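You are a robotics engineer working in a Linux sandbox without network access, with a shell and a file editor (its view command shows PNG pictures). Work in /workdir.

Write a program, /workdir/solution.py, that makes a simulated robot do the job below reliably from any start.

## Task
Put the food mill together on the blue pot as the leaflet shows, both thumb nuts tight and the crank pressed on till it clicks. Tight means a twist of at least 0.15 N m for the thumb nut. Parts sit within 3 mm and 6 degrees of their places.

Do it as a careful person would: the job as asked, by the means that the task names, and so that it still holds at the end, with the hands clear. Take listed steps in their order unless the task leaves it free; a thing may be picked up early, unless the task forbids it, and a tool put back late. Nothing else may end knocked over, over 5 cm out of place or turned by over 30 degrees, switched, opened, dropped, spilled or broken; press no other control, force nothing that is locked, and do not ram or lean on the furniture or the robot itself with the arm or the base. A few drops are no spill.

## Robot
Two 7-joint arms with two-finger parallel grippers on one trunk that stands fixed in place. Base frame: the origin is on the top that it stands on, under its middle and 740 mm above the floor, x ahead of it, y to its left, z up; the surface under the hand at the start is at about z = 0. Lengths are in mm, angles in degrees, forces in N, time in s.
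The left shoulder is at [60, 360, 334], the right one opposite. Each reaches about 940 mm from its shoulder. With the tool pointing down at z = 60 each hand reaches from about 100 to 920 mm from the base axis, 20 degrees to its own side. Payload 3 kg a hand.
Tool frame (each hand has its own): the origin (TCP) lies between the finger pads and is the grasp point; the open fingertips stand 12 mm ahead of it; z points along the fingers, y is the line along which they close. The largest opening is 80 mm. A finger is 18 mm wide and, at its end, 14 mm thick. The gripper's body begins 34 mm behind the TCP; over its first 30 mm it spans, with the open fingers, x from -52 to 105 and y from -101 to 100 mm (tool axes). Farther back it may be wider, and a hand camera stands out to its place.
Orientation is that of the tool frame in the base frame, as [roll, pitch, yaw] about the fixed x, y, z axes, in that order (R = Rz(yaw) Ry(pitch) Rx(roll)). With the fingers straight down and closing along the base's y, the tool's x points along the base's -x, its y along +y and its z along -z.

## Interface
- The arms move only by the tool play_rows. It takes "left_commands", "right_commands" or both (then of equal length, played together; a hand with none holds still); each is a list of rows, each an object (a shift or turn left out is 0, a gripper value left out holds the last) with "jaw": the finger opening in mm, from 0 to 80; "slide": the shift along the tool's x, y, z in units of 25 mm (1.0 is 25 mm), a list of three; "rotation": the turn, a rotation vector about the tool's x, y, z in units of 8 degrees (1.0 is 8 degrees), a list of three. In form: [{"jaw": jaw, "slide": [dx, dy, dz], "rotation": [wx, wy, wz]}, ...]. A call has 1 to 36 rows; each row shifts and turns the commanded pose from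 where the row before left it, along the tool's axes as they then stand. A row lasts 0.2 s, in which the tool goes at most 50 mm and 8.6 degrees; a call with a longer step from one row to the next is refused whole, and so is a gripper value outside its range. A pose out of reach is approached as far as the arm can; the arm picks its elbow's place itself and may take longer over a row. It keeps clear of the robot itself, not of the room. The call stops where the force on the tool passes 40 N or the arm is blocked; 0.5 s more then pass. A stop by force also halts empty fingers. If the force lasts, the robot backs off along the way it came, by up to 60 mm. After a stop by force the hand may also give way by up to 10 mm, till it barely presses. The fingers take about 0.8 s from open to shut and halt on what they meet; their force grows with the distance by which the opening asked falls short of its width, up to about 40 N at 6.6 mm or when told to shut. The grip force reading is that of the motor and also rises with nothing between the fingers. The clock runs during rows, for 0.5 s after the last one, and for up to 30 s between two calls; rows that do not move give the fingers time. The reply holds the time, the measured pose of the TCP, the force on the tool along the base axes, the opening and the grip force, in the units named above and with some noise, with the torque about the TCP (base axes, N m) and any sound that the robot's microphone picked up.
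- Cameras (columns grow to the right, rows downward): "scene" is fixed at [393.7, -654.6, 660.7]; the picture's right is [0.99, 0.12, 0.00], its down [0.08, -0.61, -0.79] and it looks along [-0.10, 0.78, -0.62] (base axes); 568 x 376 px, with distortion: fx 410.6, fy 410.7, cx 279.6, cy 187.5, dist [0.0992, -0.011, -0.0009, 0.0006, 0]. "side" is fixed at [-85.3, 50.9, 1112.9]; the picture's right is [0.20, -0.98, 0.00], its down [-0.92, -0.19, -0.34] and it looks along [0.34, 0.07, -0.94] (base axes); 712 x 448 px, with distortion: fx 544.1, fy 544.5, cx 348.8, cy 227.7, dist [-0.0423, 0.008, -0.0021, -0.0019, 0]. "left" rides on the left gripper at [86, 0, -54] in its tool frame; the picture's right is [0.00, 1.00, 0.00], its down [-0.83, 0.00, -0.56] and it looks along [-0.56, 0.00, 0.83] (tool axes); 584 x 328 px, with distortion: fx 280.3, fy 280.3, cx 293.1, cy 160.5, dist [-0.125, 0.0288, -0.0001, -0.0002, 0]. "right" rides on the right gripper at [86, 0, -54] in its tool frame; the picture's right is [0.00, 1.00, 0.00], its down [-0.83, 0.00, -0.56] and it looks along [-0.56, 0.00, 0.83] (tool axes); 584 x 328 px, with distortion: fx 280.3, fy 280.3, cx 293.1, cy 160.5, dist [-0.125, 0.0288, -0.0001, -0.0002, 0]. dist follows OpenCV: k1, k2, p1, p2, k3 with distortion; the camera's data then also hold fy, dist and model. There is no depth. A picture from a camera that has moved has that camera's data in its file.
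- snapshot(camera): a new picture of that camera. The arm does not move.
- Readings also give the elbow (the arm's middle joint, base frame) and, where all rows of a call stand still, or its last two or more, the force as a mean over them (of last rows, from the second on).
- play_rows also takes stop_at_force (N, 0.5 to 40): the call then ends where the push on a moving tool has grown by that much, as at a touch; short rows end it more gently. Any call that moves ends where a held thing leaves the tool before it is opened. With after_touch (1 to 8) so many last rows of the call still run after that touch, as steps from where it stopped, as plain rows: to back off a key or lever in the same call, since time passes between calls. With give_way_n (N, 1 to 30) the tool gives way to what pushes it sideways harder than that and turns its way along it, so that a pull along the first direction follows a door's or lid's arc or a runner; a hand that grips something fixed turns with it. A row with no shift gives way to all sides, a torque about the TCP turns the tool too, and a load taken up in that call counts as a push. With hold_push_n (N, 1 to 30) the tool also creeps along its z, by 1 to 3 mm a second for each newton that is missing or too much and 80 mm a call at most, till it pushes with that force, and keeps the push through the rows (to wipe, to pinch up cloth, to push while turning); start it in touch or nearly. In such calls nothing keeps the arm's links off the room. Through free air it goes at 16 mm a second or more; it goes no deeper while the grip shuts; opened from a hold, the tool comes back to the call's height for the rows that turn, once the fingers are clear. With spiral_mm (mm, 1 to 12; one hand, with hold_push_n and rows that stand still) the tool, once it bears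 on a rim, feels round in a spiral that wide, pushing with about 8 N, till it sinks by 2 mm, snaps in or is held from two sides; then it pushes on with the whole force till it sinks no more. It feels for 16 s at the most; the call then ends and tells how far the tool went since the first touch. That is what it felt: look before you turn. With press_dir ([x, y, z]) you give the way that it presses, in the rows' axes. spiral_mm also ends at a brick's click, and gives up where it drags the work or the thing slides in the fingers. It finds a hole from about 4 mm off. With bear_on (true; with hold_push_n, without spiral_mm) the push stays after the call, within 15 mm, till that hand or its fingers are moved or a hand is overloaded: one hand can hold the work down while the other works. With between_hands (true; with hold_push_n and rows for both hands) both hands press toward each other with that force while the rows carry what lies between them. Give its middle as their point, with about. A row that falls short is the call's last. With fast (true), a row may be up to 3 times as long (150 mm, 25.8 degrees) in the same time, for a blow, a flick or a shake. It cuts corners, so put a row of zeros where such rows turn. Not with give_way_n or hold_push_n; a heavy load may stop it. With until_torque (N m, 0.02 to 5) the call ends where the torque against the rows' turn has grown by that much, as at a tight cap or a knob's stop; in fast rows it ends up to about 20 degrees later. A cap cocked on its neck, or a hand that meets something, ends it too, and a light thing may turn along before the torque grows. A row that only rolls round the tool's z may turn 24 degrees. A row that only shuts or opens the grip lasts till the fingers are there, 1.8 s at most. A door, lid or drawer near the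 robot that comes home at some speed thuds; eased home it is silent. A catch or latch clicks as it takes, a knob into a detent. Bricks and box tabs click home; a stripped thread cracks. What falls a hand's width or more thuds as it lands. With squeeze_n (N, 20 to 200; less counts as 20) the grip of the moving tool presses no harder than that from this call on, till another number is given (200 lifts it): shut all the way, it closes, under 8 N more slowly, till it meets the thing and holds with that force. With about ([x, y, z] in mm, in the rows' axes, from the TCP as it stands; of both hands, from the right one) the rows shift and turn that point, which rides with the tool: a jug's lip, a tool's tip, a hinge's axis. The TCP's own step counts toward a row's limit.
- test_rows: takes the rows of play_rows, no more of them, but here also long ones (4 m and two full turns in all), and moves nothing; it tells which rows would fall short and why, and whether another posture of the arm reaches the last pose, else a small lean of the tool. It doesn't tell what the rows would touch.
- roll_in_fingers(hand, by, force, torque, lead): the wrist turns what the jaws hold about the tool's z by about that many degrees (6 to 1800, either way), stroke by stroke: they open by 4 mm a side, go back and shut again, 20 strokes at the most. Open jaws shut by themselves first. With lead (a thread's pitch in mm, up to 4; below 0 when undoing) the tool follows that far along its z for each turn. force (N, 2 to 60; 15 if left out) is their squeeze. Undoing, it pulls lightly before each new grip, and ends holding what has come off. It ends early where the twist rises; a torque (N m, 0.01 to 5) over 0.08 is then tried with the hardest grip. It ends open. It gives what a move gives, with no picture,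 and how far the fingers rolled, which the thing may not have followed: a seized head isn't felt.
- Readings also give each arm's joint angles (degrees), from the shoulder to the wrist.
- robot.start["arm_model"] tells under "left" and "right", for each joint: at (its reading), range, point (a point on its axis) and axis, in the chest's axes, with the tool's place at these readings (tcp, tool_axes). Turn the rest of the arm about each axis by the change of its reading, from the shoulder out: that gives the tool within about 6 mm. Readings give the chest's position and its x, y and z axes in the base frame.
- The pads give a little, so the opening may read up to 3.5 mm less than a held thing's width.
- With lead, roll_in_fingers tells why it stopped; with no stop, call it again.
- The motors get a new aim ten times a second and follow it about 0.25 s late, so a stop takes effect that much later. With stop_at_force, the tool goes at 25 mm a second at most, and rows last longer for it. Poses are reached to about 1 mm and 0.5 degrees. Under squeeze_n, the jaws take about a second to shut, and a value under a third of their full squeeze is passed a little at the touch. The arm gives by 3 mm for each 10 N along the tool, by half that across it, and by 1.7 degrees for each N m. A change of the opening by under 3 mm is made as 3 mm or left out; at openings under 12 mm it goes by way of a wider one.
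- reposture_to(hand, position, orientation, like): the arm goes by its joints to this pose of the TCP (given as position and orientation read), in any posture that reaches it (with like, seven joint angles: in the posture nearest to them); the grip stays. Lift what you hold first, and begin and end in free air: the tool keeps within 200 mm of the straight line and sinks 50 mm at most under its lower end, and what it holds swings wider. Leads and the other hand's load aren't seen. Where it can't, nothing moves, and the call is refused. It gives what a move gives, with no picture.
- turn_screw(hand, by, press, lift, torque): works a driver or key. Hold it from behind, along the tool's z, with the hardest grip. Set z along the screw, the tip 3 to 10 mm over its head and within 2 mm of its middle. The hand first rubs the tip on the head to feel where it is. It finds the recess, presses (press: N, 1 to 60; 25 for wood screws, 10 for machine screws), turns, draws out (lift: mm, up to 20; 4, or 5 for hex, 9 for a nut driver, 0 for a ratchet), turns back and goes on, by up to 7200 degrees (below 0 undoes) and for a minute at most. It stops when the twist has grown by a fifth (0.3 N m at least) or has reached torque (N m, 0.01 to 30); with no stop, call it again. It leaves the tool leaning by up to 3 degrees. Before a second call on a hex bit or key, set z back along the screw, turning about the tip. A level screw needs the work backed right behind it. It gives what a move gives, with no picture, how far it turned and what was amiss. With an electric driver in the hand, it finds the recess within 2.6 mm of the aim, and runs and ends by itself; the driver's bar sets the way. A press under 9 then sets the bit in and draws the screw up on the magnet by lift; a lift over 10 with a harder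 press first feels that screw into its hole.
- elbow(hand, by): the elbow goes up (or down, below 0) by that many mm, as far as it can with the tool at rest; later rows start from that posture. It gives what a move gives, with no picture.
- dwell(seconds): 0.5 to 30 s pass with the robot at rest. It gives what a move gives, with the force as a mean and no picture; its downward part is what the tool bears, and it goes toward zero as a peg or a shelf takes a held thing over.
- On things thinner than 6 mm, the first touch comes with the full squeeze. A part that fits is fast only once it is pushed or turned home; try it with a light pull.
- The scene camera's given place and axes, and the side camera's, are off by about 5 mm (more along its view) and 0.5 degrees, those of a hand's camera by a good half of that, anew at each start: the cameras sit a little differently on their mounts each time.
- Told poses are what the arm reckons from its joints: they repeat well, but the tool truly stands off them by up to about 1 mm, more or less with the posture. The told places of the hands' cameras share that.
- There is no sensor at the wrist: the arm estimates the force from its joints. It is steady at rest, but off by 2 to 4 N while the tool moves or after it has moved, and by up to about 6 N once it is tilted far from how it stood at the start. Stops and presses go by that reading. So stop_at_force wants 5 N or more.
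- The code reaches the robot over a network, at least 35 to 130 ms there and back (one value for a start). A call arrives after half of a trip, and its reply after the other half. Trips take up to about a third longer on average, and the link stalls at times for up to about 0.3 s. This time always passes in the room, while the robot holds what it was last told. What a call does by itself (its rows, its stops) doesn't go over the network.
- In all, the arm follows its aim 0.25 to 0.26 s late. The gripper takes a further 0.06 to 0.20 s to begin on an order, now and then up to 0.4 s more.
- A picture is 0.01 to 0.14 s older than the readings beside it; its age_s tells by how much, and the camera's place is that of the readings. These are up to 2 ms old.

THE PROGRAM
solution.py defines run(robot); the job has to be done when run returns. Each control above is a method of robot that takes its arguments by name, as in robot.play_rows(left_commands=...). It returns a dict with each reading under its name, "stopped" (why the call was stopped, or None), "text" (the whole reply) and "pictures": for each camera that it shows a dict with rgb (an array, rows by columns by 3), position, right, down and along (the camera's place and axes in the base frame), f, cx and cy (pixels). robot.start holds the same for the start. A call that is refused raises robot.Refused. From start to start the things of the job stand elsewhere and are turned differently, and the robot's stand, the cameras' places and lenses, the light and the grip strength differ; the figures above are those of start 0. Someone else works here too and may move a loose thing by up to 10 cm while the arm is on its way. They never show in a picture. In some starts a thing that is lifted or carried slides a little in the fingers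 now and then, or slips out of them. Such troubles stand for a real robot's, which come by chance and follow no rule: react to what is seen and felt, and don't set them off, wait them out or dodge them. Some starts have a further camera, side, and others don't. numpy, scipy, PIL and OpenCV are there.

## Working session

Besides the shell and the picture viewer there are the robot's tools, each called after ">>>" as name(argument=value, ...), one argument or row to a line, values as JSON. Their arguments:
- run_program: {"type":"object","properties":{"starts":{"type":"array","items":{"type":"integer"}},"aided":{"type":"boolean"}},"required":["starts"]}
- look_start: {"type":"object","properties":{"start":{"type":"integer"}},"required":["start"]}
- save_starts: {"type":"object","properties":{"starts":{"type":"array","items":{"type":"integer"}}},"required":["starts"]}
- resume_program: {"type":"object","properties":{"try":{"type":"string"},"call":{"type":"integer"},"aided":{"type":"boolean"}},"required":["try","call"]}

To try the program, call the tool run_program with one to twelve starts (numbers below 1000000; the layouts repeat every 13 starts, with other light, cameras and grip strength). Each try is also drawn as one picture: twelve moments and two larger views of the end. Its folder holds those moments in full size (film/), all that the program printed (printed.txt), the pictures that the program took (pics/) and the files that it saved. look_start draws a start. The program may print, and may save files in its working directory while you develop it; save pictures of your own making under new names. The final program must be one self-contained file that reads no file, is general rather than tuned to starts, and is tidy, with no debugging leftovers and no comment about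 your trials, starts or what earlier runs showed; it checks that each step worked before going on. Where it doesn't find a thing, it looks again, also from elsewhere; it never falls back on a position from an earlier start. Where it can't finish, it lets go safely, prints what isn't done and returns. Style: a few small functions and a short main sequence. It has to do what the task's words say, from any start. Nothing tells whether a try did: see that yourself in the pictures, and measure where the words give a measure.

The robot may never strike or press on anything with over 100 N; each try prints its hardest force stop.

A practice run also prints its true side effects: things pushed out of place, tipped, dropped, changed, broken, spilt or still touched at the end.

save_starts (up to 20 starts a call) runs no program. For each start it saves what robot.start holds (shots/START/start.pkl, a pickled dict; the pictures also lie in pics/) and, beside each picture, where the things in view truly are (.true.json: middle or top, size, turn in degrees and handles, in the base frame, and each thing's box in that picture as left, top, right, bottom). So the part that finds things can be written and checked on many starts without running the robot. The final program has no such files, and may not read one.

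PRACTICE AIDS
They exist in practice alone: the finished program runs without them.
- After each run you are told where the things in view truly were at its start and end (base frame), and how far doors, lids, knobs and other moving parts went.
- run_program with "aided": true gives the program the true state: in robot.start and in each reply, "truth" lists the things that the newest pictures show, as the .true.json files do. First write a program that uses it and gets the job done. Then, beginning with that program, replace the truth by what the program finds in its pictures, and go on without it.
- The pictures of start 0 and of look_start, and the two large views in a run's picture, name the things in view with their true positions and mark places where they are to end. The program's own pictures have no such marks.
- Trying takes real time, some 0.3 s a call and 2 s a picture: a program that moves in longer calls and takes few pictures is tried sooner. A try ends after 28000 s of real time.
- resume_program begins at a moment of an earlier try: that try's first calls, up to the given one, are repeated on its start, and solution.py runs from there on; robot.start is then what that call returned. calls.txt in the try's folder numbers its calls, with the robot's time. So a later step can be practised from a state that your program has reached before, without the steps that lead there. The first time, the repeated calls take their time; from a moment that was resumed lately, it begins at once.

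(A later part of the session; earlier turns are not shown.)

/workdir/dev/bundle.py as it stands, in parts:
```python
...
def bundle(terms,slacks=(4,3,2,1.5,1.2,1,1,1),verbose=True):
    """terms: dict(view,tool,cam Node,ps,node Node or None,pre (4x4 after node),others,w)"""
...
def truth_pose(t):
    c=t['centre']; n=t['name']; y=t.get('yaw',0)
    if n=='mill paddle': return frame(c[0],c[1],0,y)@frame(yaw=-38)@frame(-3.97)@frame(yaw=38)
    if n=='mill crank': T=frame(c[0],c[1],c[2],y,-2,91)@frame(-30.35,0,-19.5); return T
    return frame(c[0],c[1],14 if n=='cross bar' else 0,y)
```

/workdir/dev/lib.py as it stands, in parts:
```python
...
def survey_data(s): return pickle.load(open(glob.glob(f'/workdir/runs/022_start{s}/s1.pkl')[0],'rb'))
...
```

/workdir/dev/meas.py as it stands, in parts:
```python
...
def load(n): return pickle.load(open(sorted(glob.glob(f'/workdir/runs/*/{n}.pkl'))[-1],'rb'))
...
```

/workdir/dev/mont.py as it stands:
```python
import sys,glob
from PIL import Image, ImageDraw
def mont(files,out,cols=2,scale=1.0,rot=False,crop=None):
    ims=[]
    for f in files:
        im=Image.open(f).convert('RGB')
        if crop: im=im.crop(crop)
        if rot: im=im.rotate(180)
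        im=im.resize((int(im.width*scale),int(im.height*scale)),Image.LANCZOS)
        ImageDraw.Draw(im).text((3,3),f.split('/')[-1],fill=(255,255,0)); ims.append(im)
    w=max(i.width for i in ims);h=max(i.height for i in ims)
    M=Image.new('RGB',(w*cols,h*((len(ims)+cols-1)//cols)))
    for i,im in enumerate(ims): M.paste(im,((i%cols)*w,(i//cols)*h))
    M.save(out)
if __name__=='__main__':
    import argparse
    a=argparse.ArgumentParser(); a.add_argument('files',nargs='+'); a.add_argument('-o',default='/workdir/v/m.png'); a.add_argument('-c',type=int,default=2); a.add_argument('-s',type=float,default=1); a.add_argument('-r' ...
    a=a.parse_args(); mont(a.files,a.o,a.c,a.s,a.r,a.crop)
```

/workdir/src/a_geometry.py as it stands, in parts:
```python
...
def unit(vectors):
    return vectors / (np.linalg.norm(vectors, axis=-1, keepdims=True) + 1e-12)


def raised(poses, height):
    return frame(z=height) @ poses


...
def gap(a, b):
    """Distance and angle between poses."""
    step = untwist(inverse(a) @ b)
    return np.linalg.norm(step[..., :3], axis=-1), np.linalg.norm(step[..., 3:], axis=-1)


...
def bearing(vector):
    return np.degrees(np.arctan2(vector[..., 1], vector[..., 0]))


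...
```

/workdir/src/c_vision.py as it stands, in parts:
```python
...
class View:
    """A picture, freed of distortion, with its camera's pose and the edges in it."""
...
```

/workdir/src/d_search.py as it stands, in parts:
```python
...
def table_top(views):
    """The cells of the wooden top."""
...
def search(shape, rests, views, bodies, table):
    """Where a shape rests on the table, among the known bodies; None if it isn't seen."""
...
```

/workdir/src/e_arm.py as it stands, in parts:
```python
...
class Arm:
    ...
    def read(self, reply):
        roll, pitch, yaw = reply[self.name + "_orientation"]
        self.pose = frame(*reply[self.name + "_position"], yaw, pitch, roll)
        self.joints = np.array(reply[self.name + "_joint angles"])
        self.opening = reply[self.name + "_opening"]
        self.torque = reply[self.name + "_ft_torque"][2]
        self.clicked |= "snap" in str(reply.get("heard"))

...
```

```bash
cd /workdir && export OMP_NUM_THREADS=1 OPENBLAS_NUM_THREADS=1 && cat > dev/t8.py <<'EOF'
exec(open('/workdir/dev/bundle.py').read())
cams=pickle.load(open('v/cams.pkl','rb'))
ORDER=[('leaflet',LEAFLET),('enamel pot',POT),('mill bowl',BOWL),('sieve disc',DISC),('cross bar',BAR),('mill crank',CRANK),('mill paddle',PADDLE),('thumb nut',NUT),('thumb nut',NUT),('spacer sleeve',SPACER)]
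for s in map(int,sys.argv[1:]):
    d=survey_data(s); views=[]; t0=time.time()
    for arm in ('left','right'):
        es=[e for e in d['log'] if e['arm']==arm and e['tag']=='survey']
        views+=[View(e['pic'],e['tool']@cams[s,arm],[(OPEN_JAWS,e['tool'])]) for e in es]
    table=table_top(views); bodies=[(STAND,np.eye(4))]; out=[]
    for name,sh in ORDER:
        t1=time.time(); q=search(sh,sh.rests,views,bodies,table)
        if q is None: out.append(name+' NONE'); continue
        bodies.append((sh,q))
        if sh is BAR: bodies.append((BAR_REST,raised(q,-q[2,3])))
        T=min([truth_pose(t) for t in d['truth'] if t['name']==name],key=lambda T:gap(T,q)[0]); dy=(bearing(q[:3,0])-bearing(T[:3,0])+180/sh.symmetry)%(360/sh.symmetry)-180/sh.symmetry
        out.append(f'{name.split()[-1]} {gap(T,q)[0]:.1f}/{dy:.0f} ({time.time()-t1:.0f}s)')
    print(s,' | '.join(out),round(time.time()-t0),flush=True)
EOF
(python dev/t8.py 100 101 102 103 104 105 > v/a.txt 2>&1 &  python dev/t8.py 106 107 108 109 110 111 > v/b.txt 2>&1; wait); cat v/a.txt v/b.txt
```

```text
100 leaflet 0.5/0 (3s) | pot 1.1/-0 (2s) | bowl 0.6/0 (3s) | disc 1.6/-0 (2s) | bar 1.1/-1 (2s) | crank 0.4/-1 (2s) | paddle 2.3/-1 (2s) | nut 0.4/0 (1s) | nut 1.3/0 (1s) | sleeve 0.6/0 (1s) 21
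101 leaflet 1.1/0 (3s) | pot 0.7/1 (2s) | bowl 1.3/-0 (3s) | disc 1.8/-0 (2s) | bar 1.0/-0 (2s) | crank 2.0/1 (2s) | paddle 1.1/3 (2s) | nut 0.6/-0 (1s) | nut 0.6/-0 (1s) | sleeve 0.4/0 (1s) 20
102 leaflet 1.0/-0 (2s) | pot 1.2/0 (2s) | bowl 1.0/0 (3s) | disc 1.6/-0 (2s) | bar 1.0/-0 (2s) | crank 1.2/1 (2s) | paddle 0.6/2 (2s) | nut 1.0/-0 (1s) | nut 0.7/0 (1s) | sleeve 0.8/-0 (1s) 20
103 leaflet 0.6/-0 (3s) | pot 1.4/0 (2s) | bowl 0.5/-0 (3s) | disc 1.2/0 (2s) | bar 0.7/0 (2s) | crank 0.5/-0 (2s) | paddle 1.0/-2 (2s) | nut 0.9/-0 (1s) | nut 0.9/-0 (1s) | sleeve 1.2/0 (1s) 20
104 leaflet 1.4/-0 (2s) | pot 0.2/1 (2s) | bowl 0.7/0 (3s) | disc 0.7/-0 (2s) | bar 1.0/-0 (2s) | crank 1.2/-1 (2s) | paddle 1.9/-0 (2s) | nut 0.9/-0 (1s) | nut 0.3/-0 (1s) | sleeve 0.9/-0 (1s) 20
105 leaflet 2.2/-0 (2s) | pot 1.4/-0 (2s) | bowl 1.5/-0 (3s) | disc 1.1/-0 (2s) | bar 1.7/-0 (2s) | crank 1.3/-0 (2s) | paddle 1.7/-1 (2s) | nut 1.0/0 (1s) | nut 1.1/-0 (1s) | sleeve 1.6/0 (1s) 20
106 leaflet 2.6/1 (3s) | pot 0.8/0 (2s) | bowl 1.1/0 (3s) | disc 1.3/-0 (2s) | bar 1.3/0 (2s) | crank 0.9/-0 (2s) | paddle 1.9/-0 (2s) | nut 0.4/0 (1s) | nut 0.9/-0 (1s) | sleeve 1.6/0 (1s) 20
107 leaflet 1.2/-0 (3s) | pot 1.6/0 (3s) | bowl 1.1/1 (3s) | disc 2.4/-0 (2s) | bar 3.7/-0 (2s) | crank 1.7/-1 (2s) | paddle 0.5/1 (2s) | nut 1.7/0 (1s) | nut 1.5/0 (1s) | sleeve 0.6/0 (1s) 19
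108 leaflet 2.0/-0 (3s) | pot 1.1/1 (2s) | bowl 2.9/0 (3s) | disc 2.9/-0 (2s) | bar 1.7/1 (2s) | crank 2.1/1 (2s) | paddle 3.0/-1 (2s) | nut 1.8/-0 (1s) | nut 1.9/0 (1s) | sleeve 2.5/0 (1s) 19
109 leaflet 1.6/-0 (2s) | pot 1.6/0 (2s) | bowl 2.3/0 (3s) | disc 1.6/-0 (2s) | bar 1.5/-0 (2s) | crank 0.7/-0 (2s) | paddle 1.5/-0 (2s) | nut 1.4/-0 (1s) | nut 1.7/0 (1s) | sleeve 1.2/0 (1s) 21
110 leaflet 1.1/0 (3s) | pot 1.2/-0 (2s) | bowl 0.9/-0 (3s) | disc 0.4/0 (2s) | bar 1.1/-0 (2s) | crank 1.3/-0 (2s) | paddle 1.9/1 (2s) | nut 1.4/-0 (1s) | nut 0.8/-0 (1s) | sleeve 0.2/-0 (1s) 20
111 leaflet 1.2/-0 (2s) | pot 1.4/1 (2s) | bowl 0.8/0 (3s) | disc 1.0/0 (2s) | bar 0.4/-0 (2s) | crank 0.6/-1 (2s) | paddle 1.6/-1 (2s) | nut 1.0/0 (1s) | nut 0.4/0 (1s) | sleeve 0.8/0 (1s) 20
```

```bash
cd /workdir && python dev/mont.py $(for i in 0 1 2 3 4 5 6 7 8 9 10 11; do ls shots/$i/pics/*scene*.png; done) -c 3 -s 0.9; python - <<'EOF'
import json,glob
for i in range(13):
    things={}
    for f in glob.glob(f'/workdir/shots/{i}/pics/*.true.json'):
        for t in json.load(open(f))['things']: things[(t['name'],tuple(t['centre']))]=t
    print(i,' '.join(f"{t['name'].split()[-1][:4]}({t['centre'][0]:.0f},{t['centre'][1]:.0f},{t['yaw']:.0f})" for k,t in sorted(things.items()) if 'rest' not in t['name']))
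EOF
```

```text
0 bar(507,53,-80) pot(183,148,-98) leaf(671,127,-89) bowl(364,452,78) cran(165,-17,36) padd(326,-172,-10) disc(72,-135,88) slee(350,93,-25) nut(356,22,136) nut(432,-220,-8)
1 bar(416,-89,-79) pot(405,168,-77) leaf(689,239,-83) bowl(305,513,21) cran(304,-183,0) padd(244,-284,62) disc(158,-7,-74) slee(299,-46,-23) nut(202,157,-1) nut(494,-4,20)
2 bar(340,283,97) pot(468,1,175) bowl(576,-336,-65) cran(609,41,-101) padd(398,463,-5) disc(625,223,-5) slee(691,326,-99) nut(337,48,116) nut(518,210,-62)
3 bar(328,29,179) pot(622,82,172) leaf(674,-263,176) bowl(925,89,-67) cran(326,349,-72) padd(84,168,-9) disc(433,236,-97) slee(357,-109,20) nut(224,243,128) nut(348,124,-102)
4 bar(333,-45,-176) pot(543,151,105) leaf(665,-269,-169) bowl(871,103,-164) cran(525,-41,113) padd(133,-82,-157) disc(283,296,154) slee(631,-85,-19) nut(101,80,54) nut(305,127,76)
5 bar(350,200,88) pot(473,-48,-92) leaf(182,-75,91) bowl(470,-321,-107) cran(601,348,-30) padd(342,388,149) disc(654,218,18) slee(444,208,-23) nut(544,224,57) nut(610,115,164)
6 bar(311,284,80) pot(524,20,20) bowl(572,-281,-7) cran(543,414,90) padd(356,488,-155) disc(512,228,85) slee(634,248,-121) nut(348,112,37) nut(707,308,-177)
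7 bar(483,-76,-89) pot(204,196,-83) leaf(681,139,-100) bowl(290,510,-109) cran(122,-19,135) padd(293,-153,-22) disc(419,220,-162) slee(309,-312,102) nut(154,-173,94) nut(396,-186,154)
8 bar(409,-466,-107) pot(357,-197,-1) leaf(671,-208,-103) bowl(360,116,-8) cran(307,-611,164) padd(156,-654,-57) disc(195,-295,-97) slee(242,-417,-50) nut(471,-191,91) nut(526,-533,15)
9 bar(321,171,90) pot(505,-18,3) bowl(441,-409,-144) cran(394,389,-138) padd(504,375,-88) disc(717,91,-154) slee(391,147,61) nut(386,26,-9) nut(646,197,25)
10 bar(472,-461,-92) pot(318,-279,2) leaf(686,-140,-82) bowl(390,38,-167) cran(290,-487,174) padd(391,-683,165) disc(200,-615,151) slee(521,-163,-48) nut(438,-213,-123) nut(551,-552,123)
11 bar(425,-65,-114) pot(281,173,-76) leaf(692,180,-81) bowl(378,428,-88) cran(253,-252,175) padd(422,-262,38) disc(209,-50,-118) slee(474,132,167) nut(117,-212,2) nut(520,270,142)
12 bar(532,-84,-86) pot(266,187,-90) leaf(636,275,-93) bowl(299,504,-123) cran(131,-91,-82) padd(417,-272,-128) disc(280,-52,-122) slee(338,302,9) nut(353,58,176) nut(474,186,-137)
```

View /workdir/v/m.png

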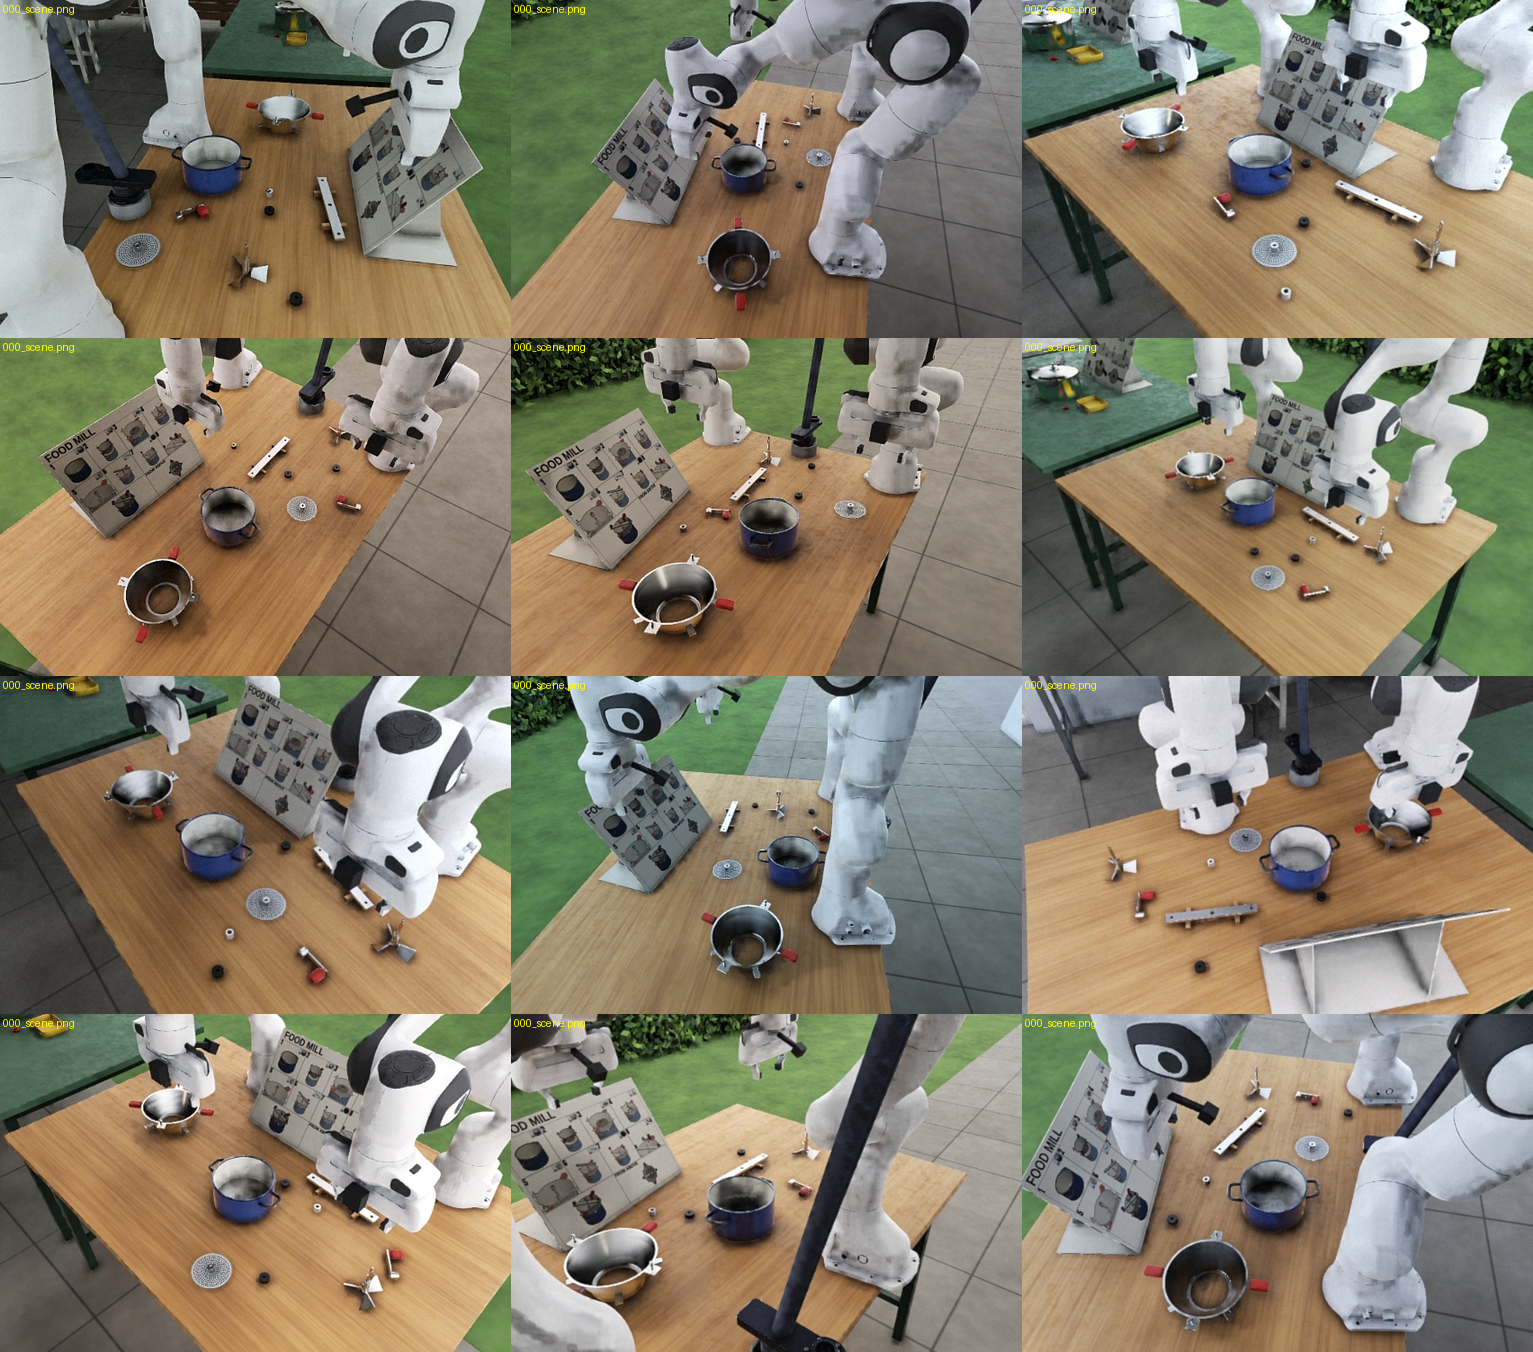

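```bash
cd /workdir && export OMP_NUM_THREADS=1 OPENBLAS_NUM_THREADS=1 && cat dev/e10.py dev/e11.py | head -60; tail -n 30 runs/019_start1/printed.txt | cut -c1-260; cat > dev/t10.py <<'EOF'
exec(open('/workdir/dev/lib.py').read())
from scipy.spatial import ConvexHull
def rests(sh,com):
    P=np.unique(sh.faces.reshape(-1,3).round(3),axis=0); H=ConvexHull(P); rng=np.random.default_rng(0); out={}
    V=P[H.vertices]-com
    for d in unit(rng.normal(size=(1500,3))):
        st=.1
        for i in range(150):
            c=unit(d+st*rng.normal(size=(30,3))); h=(c@V.T).max(1)
            if h.min()<(V@d).max(): d=c[h.argmin()]
            else: st*=.7
            if st<1e-3: break
        up=-d; pitch=-np.degrees(np.arcsin(up[0])); roll=np.degrees(np.arctan2(up[1],up[2])); k=(round(np.degrees(np.arccos(up[2]))/2)*2,round((V@d).max()))
        out.setdefault(k,[]).append((round(pitch),round(roll)))
    for k,v in sorted(out.items()): print('  tilt,h',k,len(v),sorted(set(v))[:8])
for n,sh,com in (('paddle',PADDLE,(0,0,29)),('crank',CRANK,(36,0,13)),('disc',DISC,(0,0,3))):
    print(n); rests(sh,np.array(com))
EOF
python dev/t10.py
```

```text
def run(robot):
    h=H(robot); B=h.B; L,R=B.L,B.R; T,snap,pick,over=h.T,h.snap,h.pick,h.over
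    L.go([500,300,420],down(0)); R.go([500,-300,420],down(0))
    # right camera looks along +y, horizontally
    Rv=Rz(90)@Ry(-55.75)@DOWN
    P=np.array([480,230,430.])
    L.go(P,down(0))
    R.view(P+[0,0,60],380,Rv)
    for yaw in (0,90,-90):
        L.go(P,down(yaw)); h.fine(L,P,down(yaw)); snap(R,f'hand{yaw}'); h.log[-1]+= ((L.p,L.R),)
    L.go(P,down(0),jaw=30); snap(R,'hand30'); h.log[-1]+= ((L.p,L.R),)
    L.go(P,down(90),jaw=30); snap(R,'hand30'); h.log[-1]+= ((L.p,L.R),)
    pickle.dump(h.log,open('e10.pkl','wb'))
def run(robot):
    h=H(robot); B=h.B; L,R=B.L,B.R; T,snap,pick,over=h.T,h.snap,h.pick,h.over
    def tool(yaw,t): return Rz(yaw)@Ry(t)@DOWN
    R.go([*R.p[:2],260]); R.go([400,-150,260],down(90),jaw=42)
    K=np.array([332.8,-190.8,14.]); Rg=tool(90,-30)
    R.go(K-Rg[:,2]*90,Rg); R.go(K-Rg[:,2]*25,Rg); h.fine(R,K-Rg[:,2]*25,Rg); R.go(K,Rg,step=6,stop_at_force=8); h.fine(R,K,Rg); R.jaw(0); T('mill crank')
    for i in range(6):
        r=R.go(K+[0,0,25*i+25],step=8); T('mill crank'); snap(R,'crank')
        if r['stopped']: return
    P=np.array([560,-300,0.])
    R.go(P+[0,0,170],tool(90,0),step=15,astep=4); R.go(P+[0,0,150],tool(135,60),astep=4); T('mill crank'); snap(R,'crank'); print(R.g('joint angles'))
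    R.go(P+[0,0,55],step=20); R.go(P+[0,0,26],step=2,stop_at_force=6); T('mill crank'); snap(R,'crank'); print(R.g('joint angles'))
    R.jaw(42); T('mill crank'); R.go(R.p+[0,0,100]); t=T('mill crank')[0]
    if t['tilt']>5: return
    yaw=t['yaw']; hub=np.array([*t['centre'][:2],0])-Rz(yaw)@[30.35,0,0]
    R.go(R.p+[0,0,100],tool(135,0))
    gy=yaw if abs((yaw-60+180)%360-180)<100 else yaw+180
    print('hub',hub,yaw,gy)
    pick(R,hub+[0,0,16],down(gy),36); snap(R,'crank'); T('mill crank')
    t=T('cross bar','spacer sleeve'); C=np.array([407,167.7,0])
    R.go([*R.p[:2],260]); R.go(C+[0,0,260],down(101)); over(R,C+[0,0,200],down(101)); snap(R,'crank')
    r=R.go(C+[0,0,170],step=2,stop_at_force=6); h.extra(r); T('mill crank','mill paddle'); snap(R,'crank')
    for i in range(14):
        r=R.play([{'slide':[0,0,1/25]}]*2); print(R.p,R.g('contact_force'),[l for l in r['text'].split('\n') if not l.startswith(('left','right','chest','t:'))],[k for k in r if k not in robot.start]); T('mill crank')
        if r['stopped'] or R.g('contact_force')[2]>32: break
    R.jaw(36); R.go(R.p+[0,0,60]); T('mill crank','mill paddle','mill bowl'); snap(R,'crank')
    pickle.dump(h.log,open('e11.pkl','wb'))
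right go [426.8  71.9 260. ] -> [427.2  71.9 260.6] [-180.0, 0.1, -178.3] F [0.7, 0.7, -0.6] open 36.2 t 309.8  pics []
right go [ 400. -150.  260.] -> [ 399.4 -150.5  259.8] [179.8, 0.4, -90.0] F [-0.5, 0.6, -0.6] open 42.2 t 312.8  pics []
right go [ 332.8 -235.8   91.9] -> [ 333.3 -237.3   92. ] [-180.0, 30.0, -90.0] F [2.3, -0.8, 0.2] open 42.2 t 314.5  pics []
right go [ 332.8 -203.3   35.7] -> [ 333.  -202.1   34.5] [179.8, 29.9, -90.1] F [1.3, -0.5, 0.2] open 42.2 t 315.5  pics []
right go [ 332.8 -190.8   14. ] -> [ 332.3 -191.9   15.3] [-179.7, 30.0, -89.9] F [1.0, -1.8, 1.4] open 42.2 t 319.7 stopped in row 5 (right hand): the force on the tool passed its limit at 40 N (the readings are from after the stop); the commanded pose is now
right jaw 0 20.5 41.0 [ 332.9 -191.    15.3] [-0.7, -4.8, 15.1]
  TRUE [('mill crank', [305.0, -183.0, 10.0], 0.0, 91, [-3.0, 23.0])]
right go [ 332.8 -190.8   39. ] -> [ 332.4 -189.3   35.5] [-180.0, 30.1, -90.0] F [0.9, -1.0, -1.0] open 20.5 t 324.6  pics []
  TRUE [('mill crank', [304.0, -181.0, 30.0], 0.0, 91, [18.0, 43.0])]
right go [ 332.8 -190.8   64. ] -> [ 333.1 -190.8   63.3] [-180.0, 30.1, -90.0] F [1.4, -0.3, -1.2] open 20.5 t 326.2  pics []
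  TRUE [('mill crank', [305.0, -183.0, 58.0], 0.0, 91, [46.0, 71.0])]
right go [ 332.8 -190.8   89. ] -> [ 332.7 -191.1   89.7] [-180.0, 30.1, -90.0] F [1.0, -1.0, -0.6] open 20.5 t 327.9  pics []
  TRUE [('mill crank', [304.0, -183.0, 84.0], 0.0, 91, [72.0, 97.0])]
right go [ 332.8 -190.8  114. ] -> [ 332.2 -191.2  114.1] [-180.0, 30.1, -90.0] F [1.1, -0.3, -0.9] open 20.5 t 329.5  pics []
  TRUE [('mill crank', [304.0, -183.0, 109.0], 0.0, 91, [96.0, 121.0])]
right go [ 332.8 -190.8  139. ] -> [ 333.4 -190.8  138.8] [-180.0, 30.1, -90.0] F [0.1, 0.1, -0.7] open 0.0 t 331.2 stopped in row 4 (right hand): the held thing left the tool; the commanded pose is now the measured one pics []
  TRUE [('mill crank', [282.0, -172.0, 17.0], -2.0, 85, [4.0, 30.0])]
paddle
  tilt,h (0, 29) 396 [(0, 0)]
  tilt,h (36, 37) 1 [(-36, -4)]
  tilt,h (38, 37) 4 [(-39, -5), (21, -33), (22, -33)]
  tilt,h (40, 37) 21 [(-41, -5), (-40, -5), (-39, -5), (15, 38), (22, -35), (23, -35)]
  tilt,h (110, 27) 1053 [(-64, 139), (12, -110), (12, -109), (44, 117)]
  tilt,h (112, 30) 2 [(-52, 127)]
  tilt,h (112, 31) 3 [(-45, 123), (-11, -113), (61, 143)]
  tilt,h (112, 32) 2 [(-17, -114), (64, 154)]
  tilt,h (114, 32) 18 [(-36, 119), (-35, 119), (-34, 118), (-21, -115), (-20, -115), (-19, -114), (-18, -114), (65, 160)]
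crank
  tilt,h (0, 13) 205 [(0, 0)]
  tilt,h (34, 14) 2 [(2, -35), (2, 33)]
  tilt,h (36, 14) 1 [(2, -36)]
  tilt,h (68, 11) 2 [(3, 67), (3, 68)]
  tilt,h (70, 11) 3 [(2, -71), (2, -70), (2, -69)]
  tilt,h (72, 11) 2 [(2, 71), (2, 72)]
  tilt,h (74, 11) 4 [(1, -73), (1, 73), (1, 74)]
  tilt,h (76, 11) 2 [(1, -76), (1, 76)]
  tilt,h (78, 11) 3 [(0, -78), (1, -77)]
  tilt,h (80, 11) 1 [(0, 80)]
  tilt,h (88, 10) 1 [(-2, 89)]
  tilt,h (90, 10) 1205 [(-2, -90), (-2, 90)]
  tilt,h (100, 12) 1 [(-5, 100)]
  tilt,h (110, 14) 1 [(-8, 110)]
  tilt,h (116, 16) 1 [(-10, 117)]
  tilt,h (126, 17) 1 [(-12, -126)]
  tilt,h (134, 18) 1 [(-13, -135)]
  tilt,h (144, 19) 1 [(-16, 147)]
  tilt,h (148, 19) 1 [(-17, 153)]
  tilt,h (150, 19) 1 [(-17, 155)]
  tilt,h (150, 20) 2 [(-17, -156)]
  tilt,h (152, 20) 2 [(-17, -156), (-17, 159)]
  tilt,h (154, 20) 2 [(-18, 160), (-18, 161)]
  tilt,h (156, 20) 4 [(-18, -164), (-18, -162), (-18, 163), (-18, 164)]
  tilt,h (158, 20) 3 [(-18, -170), (-18, -166), (-18, 166)]
  tilt,h (160, 20) 23 [(-19, -176), (-19, -174), (-19, 172), (-19, 174), (-19, 175), (-18, -170), (-18, 170)]
  tilt,h (162, 20) 25 [(-19, -180), (-19, -179), (-19, -178), (-19, -177), (-19, 178), (-19, 179), (-19, 180)]
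disc
  tilt,h (0, 3) 723 [(0, 0)]
  tilt,h (180, 16) 777 [(0, -180), (0, 180)]
```

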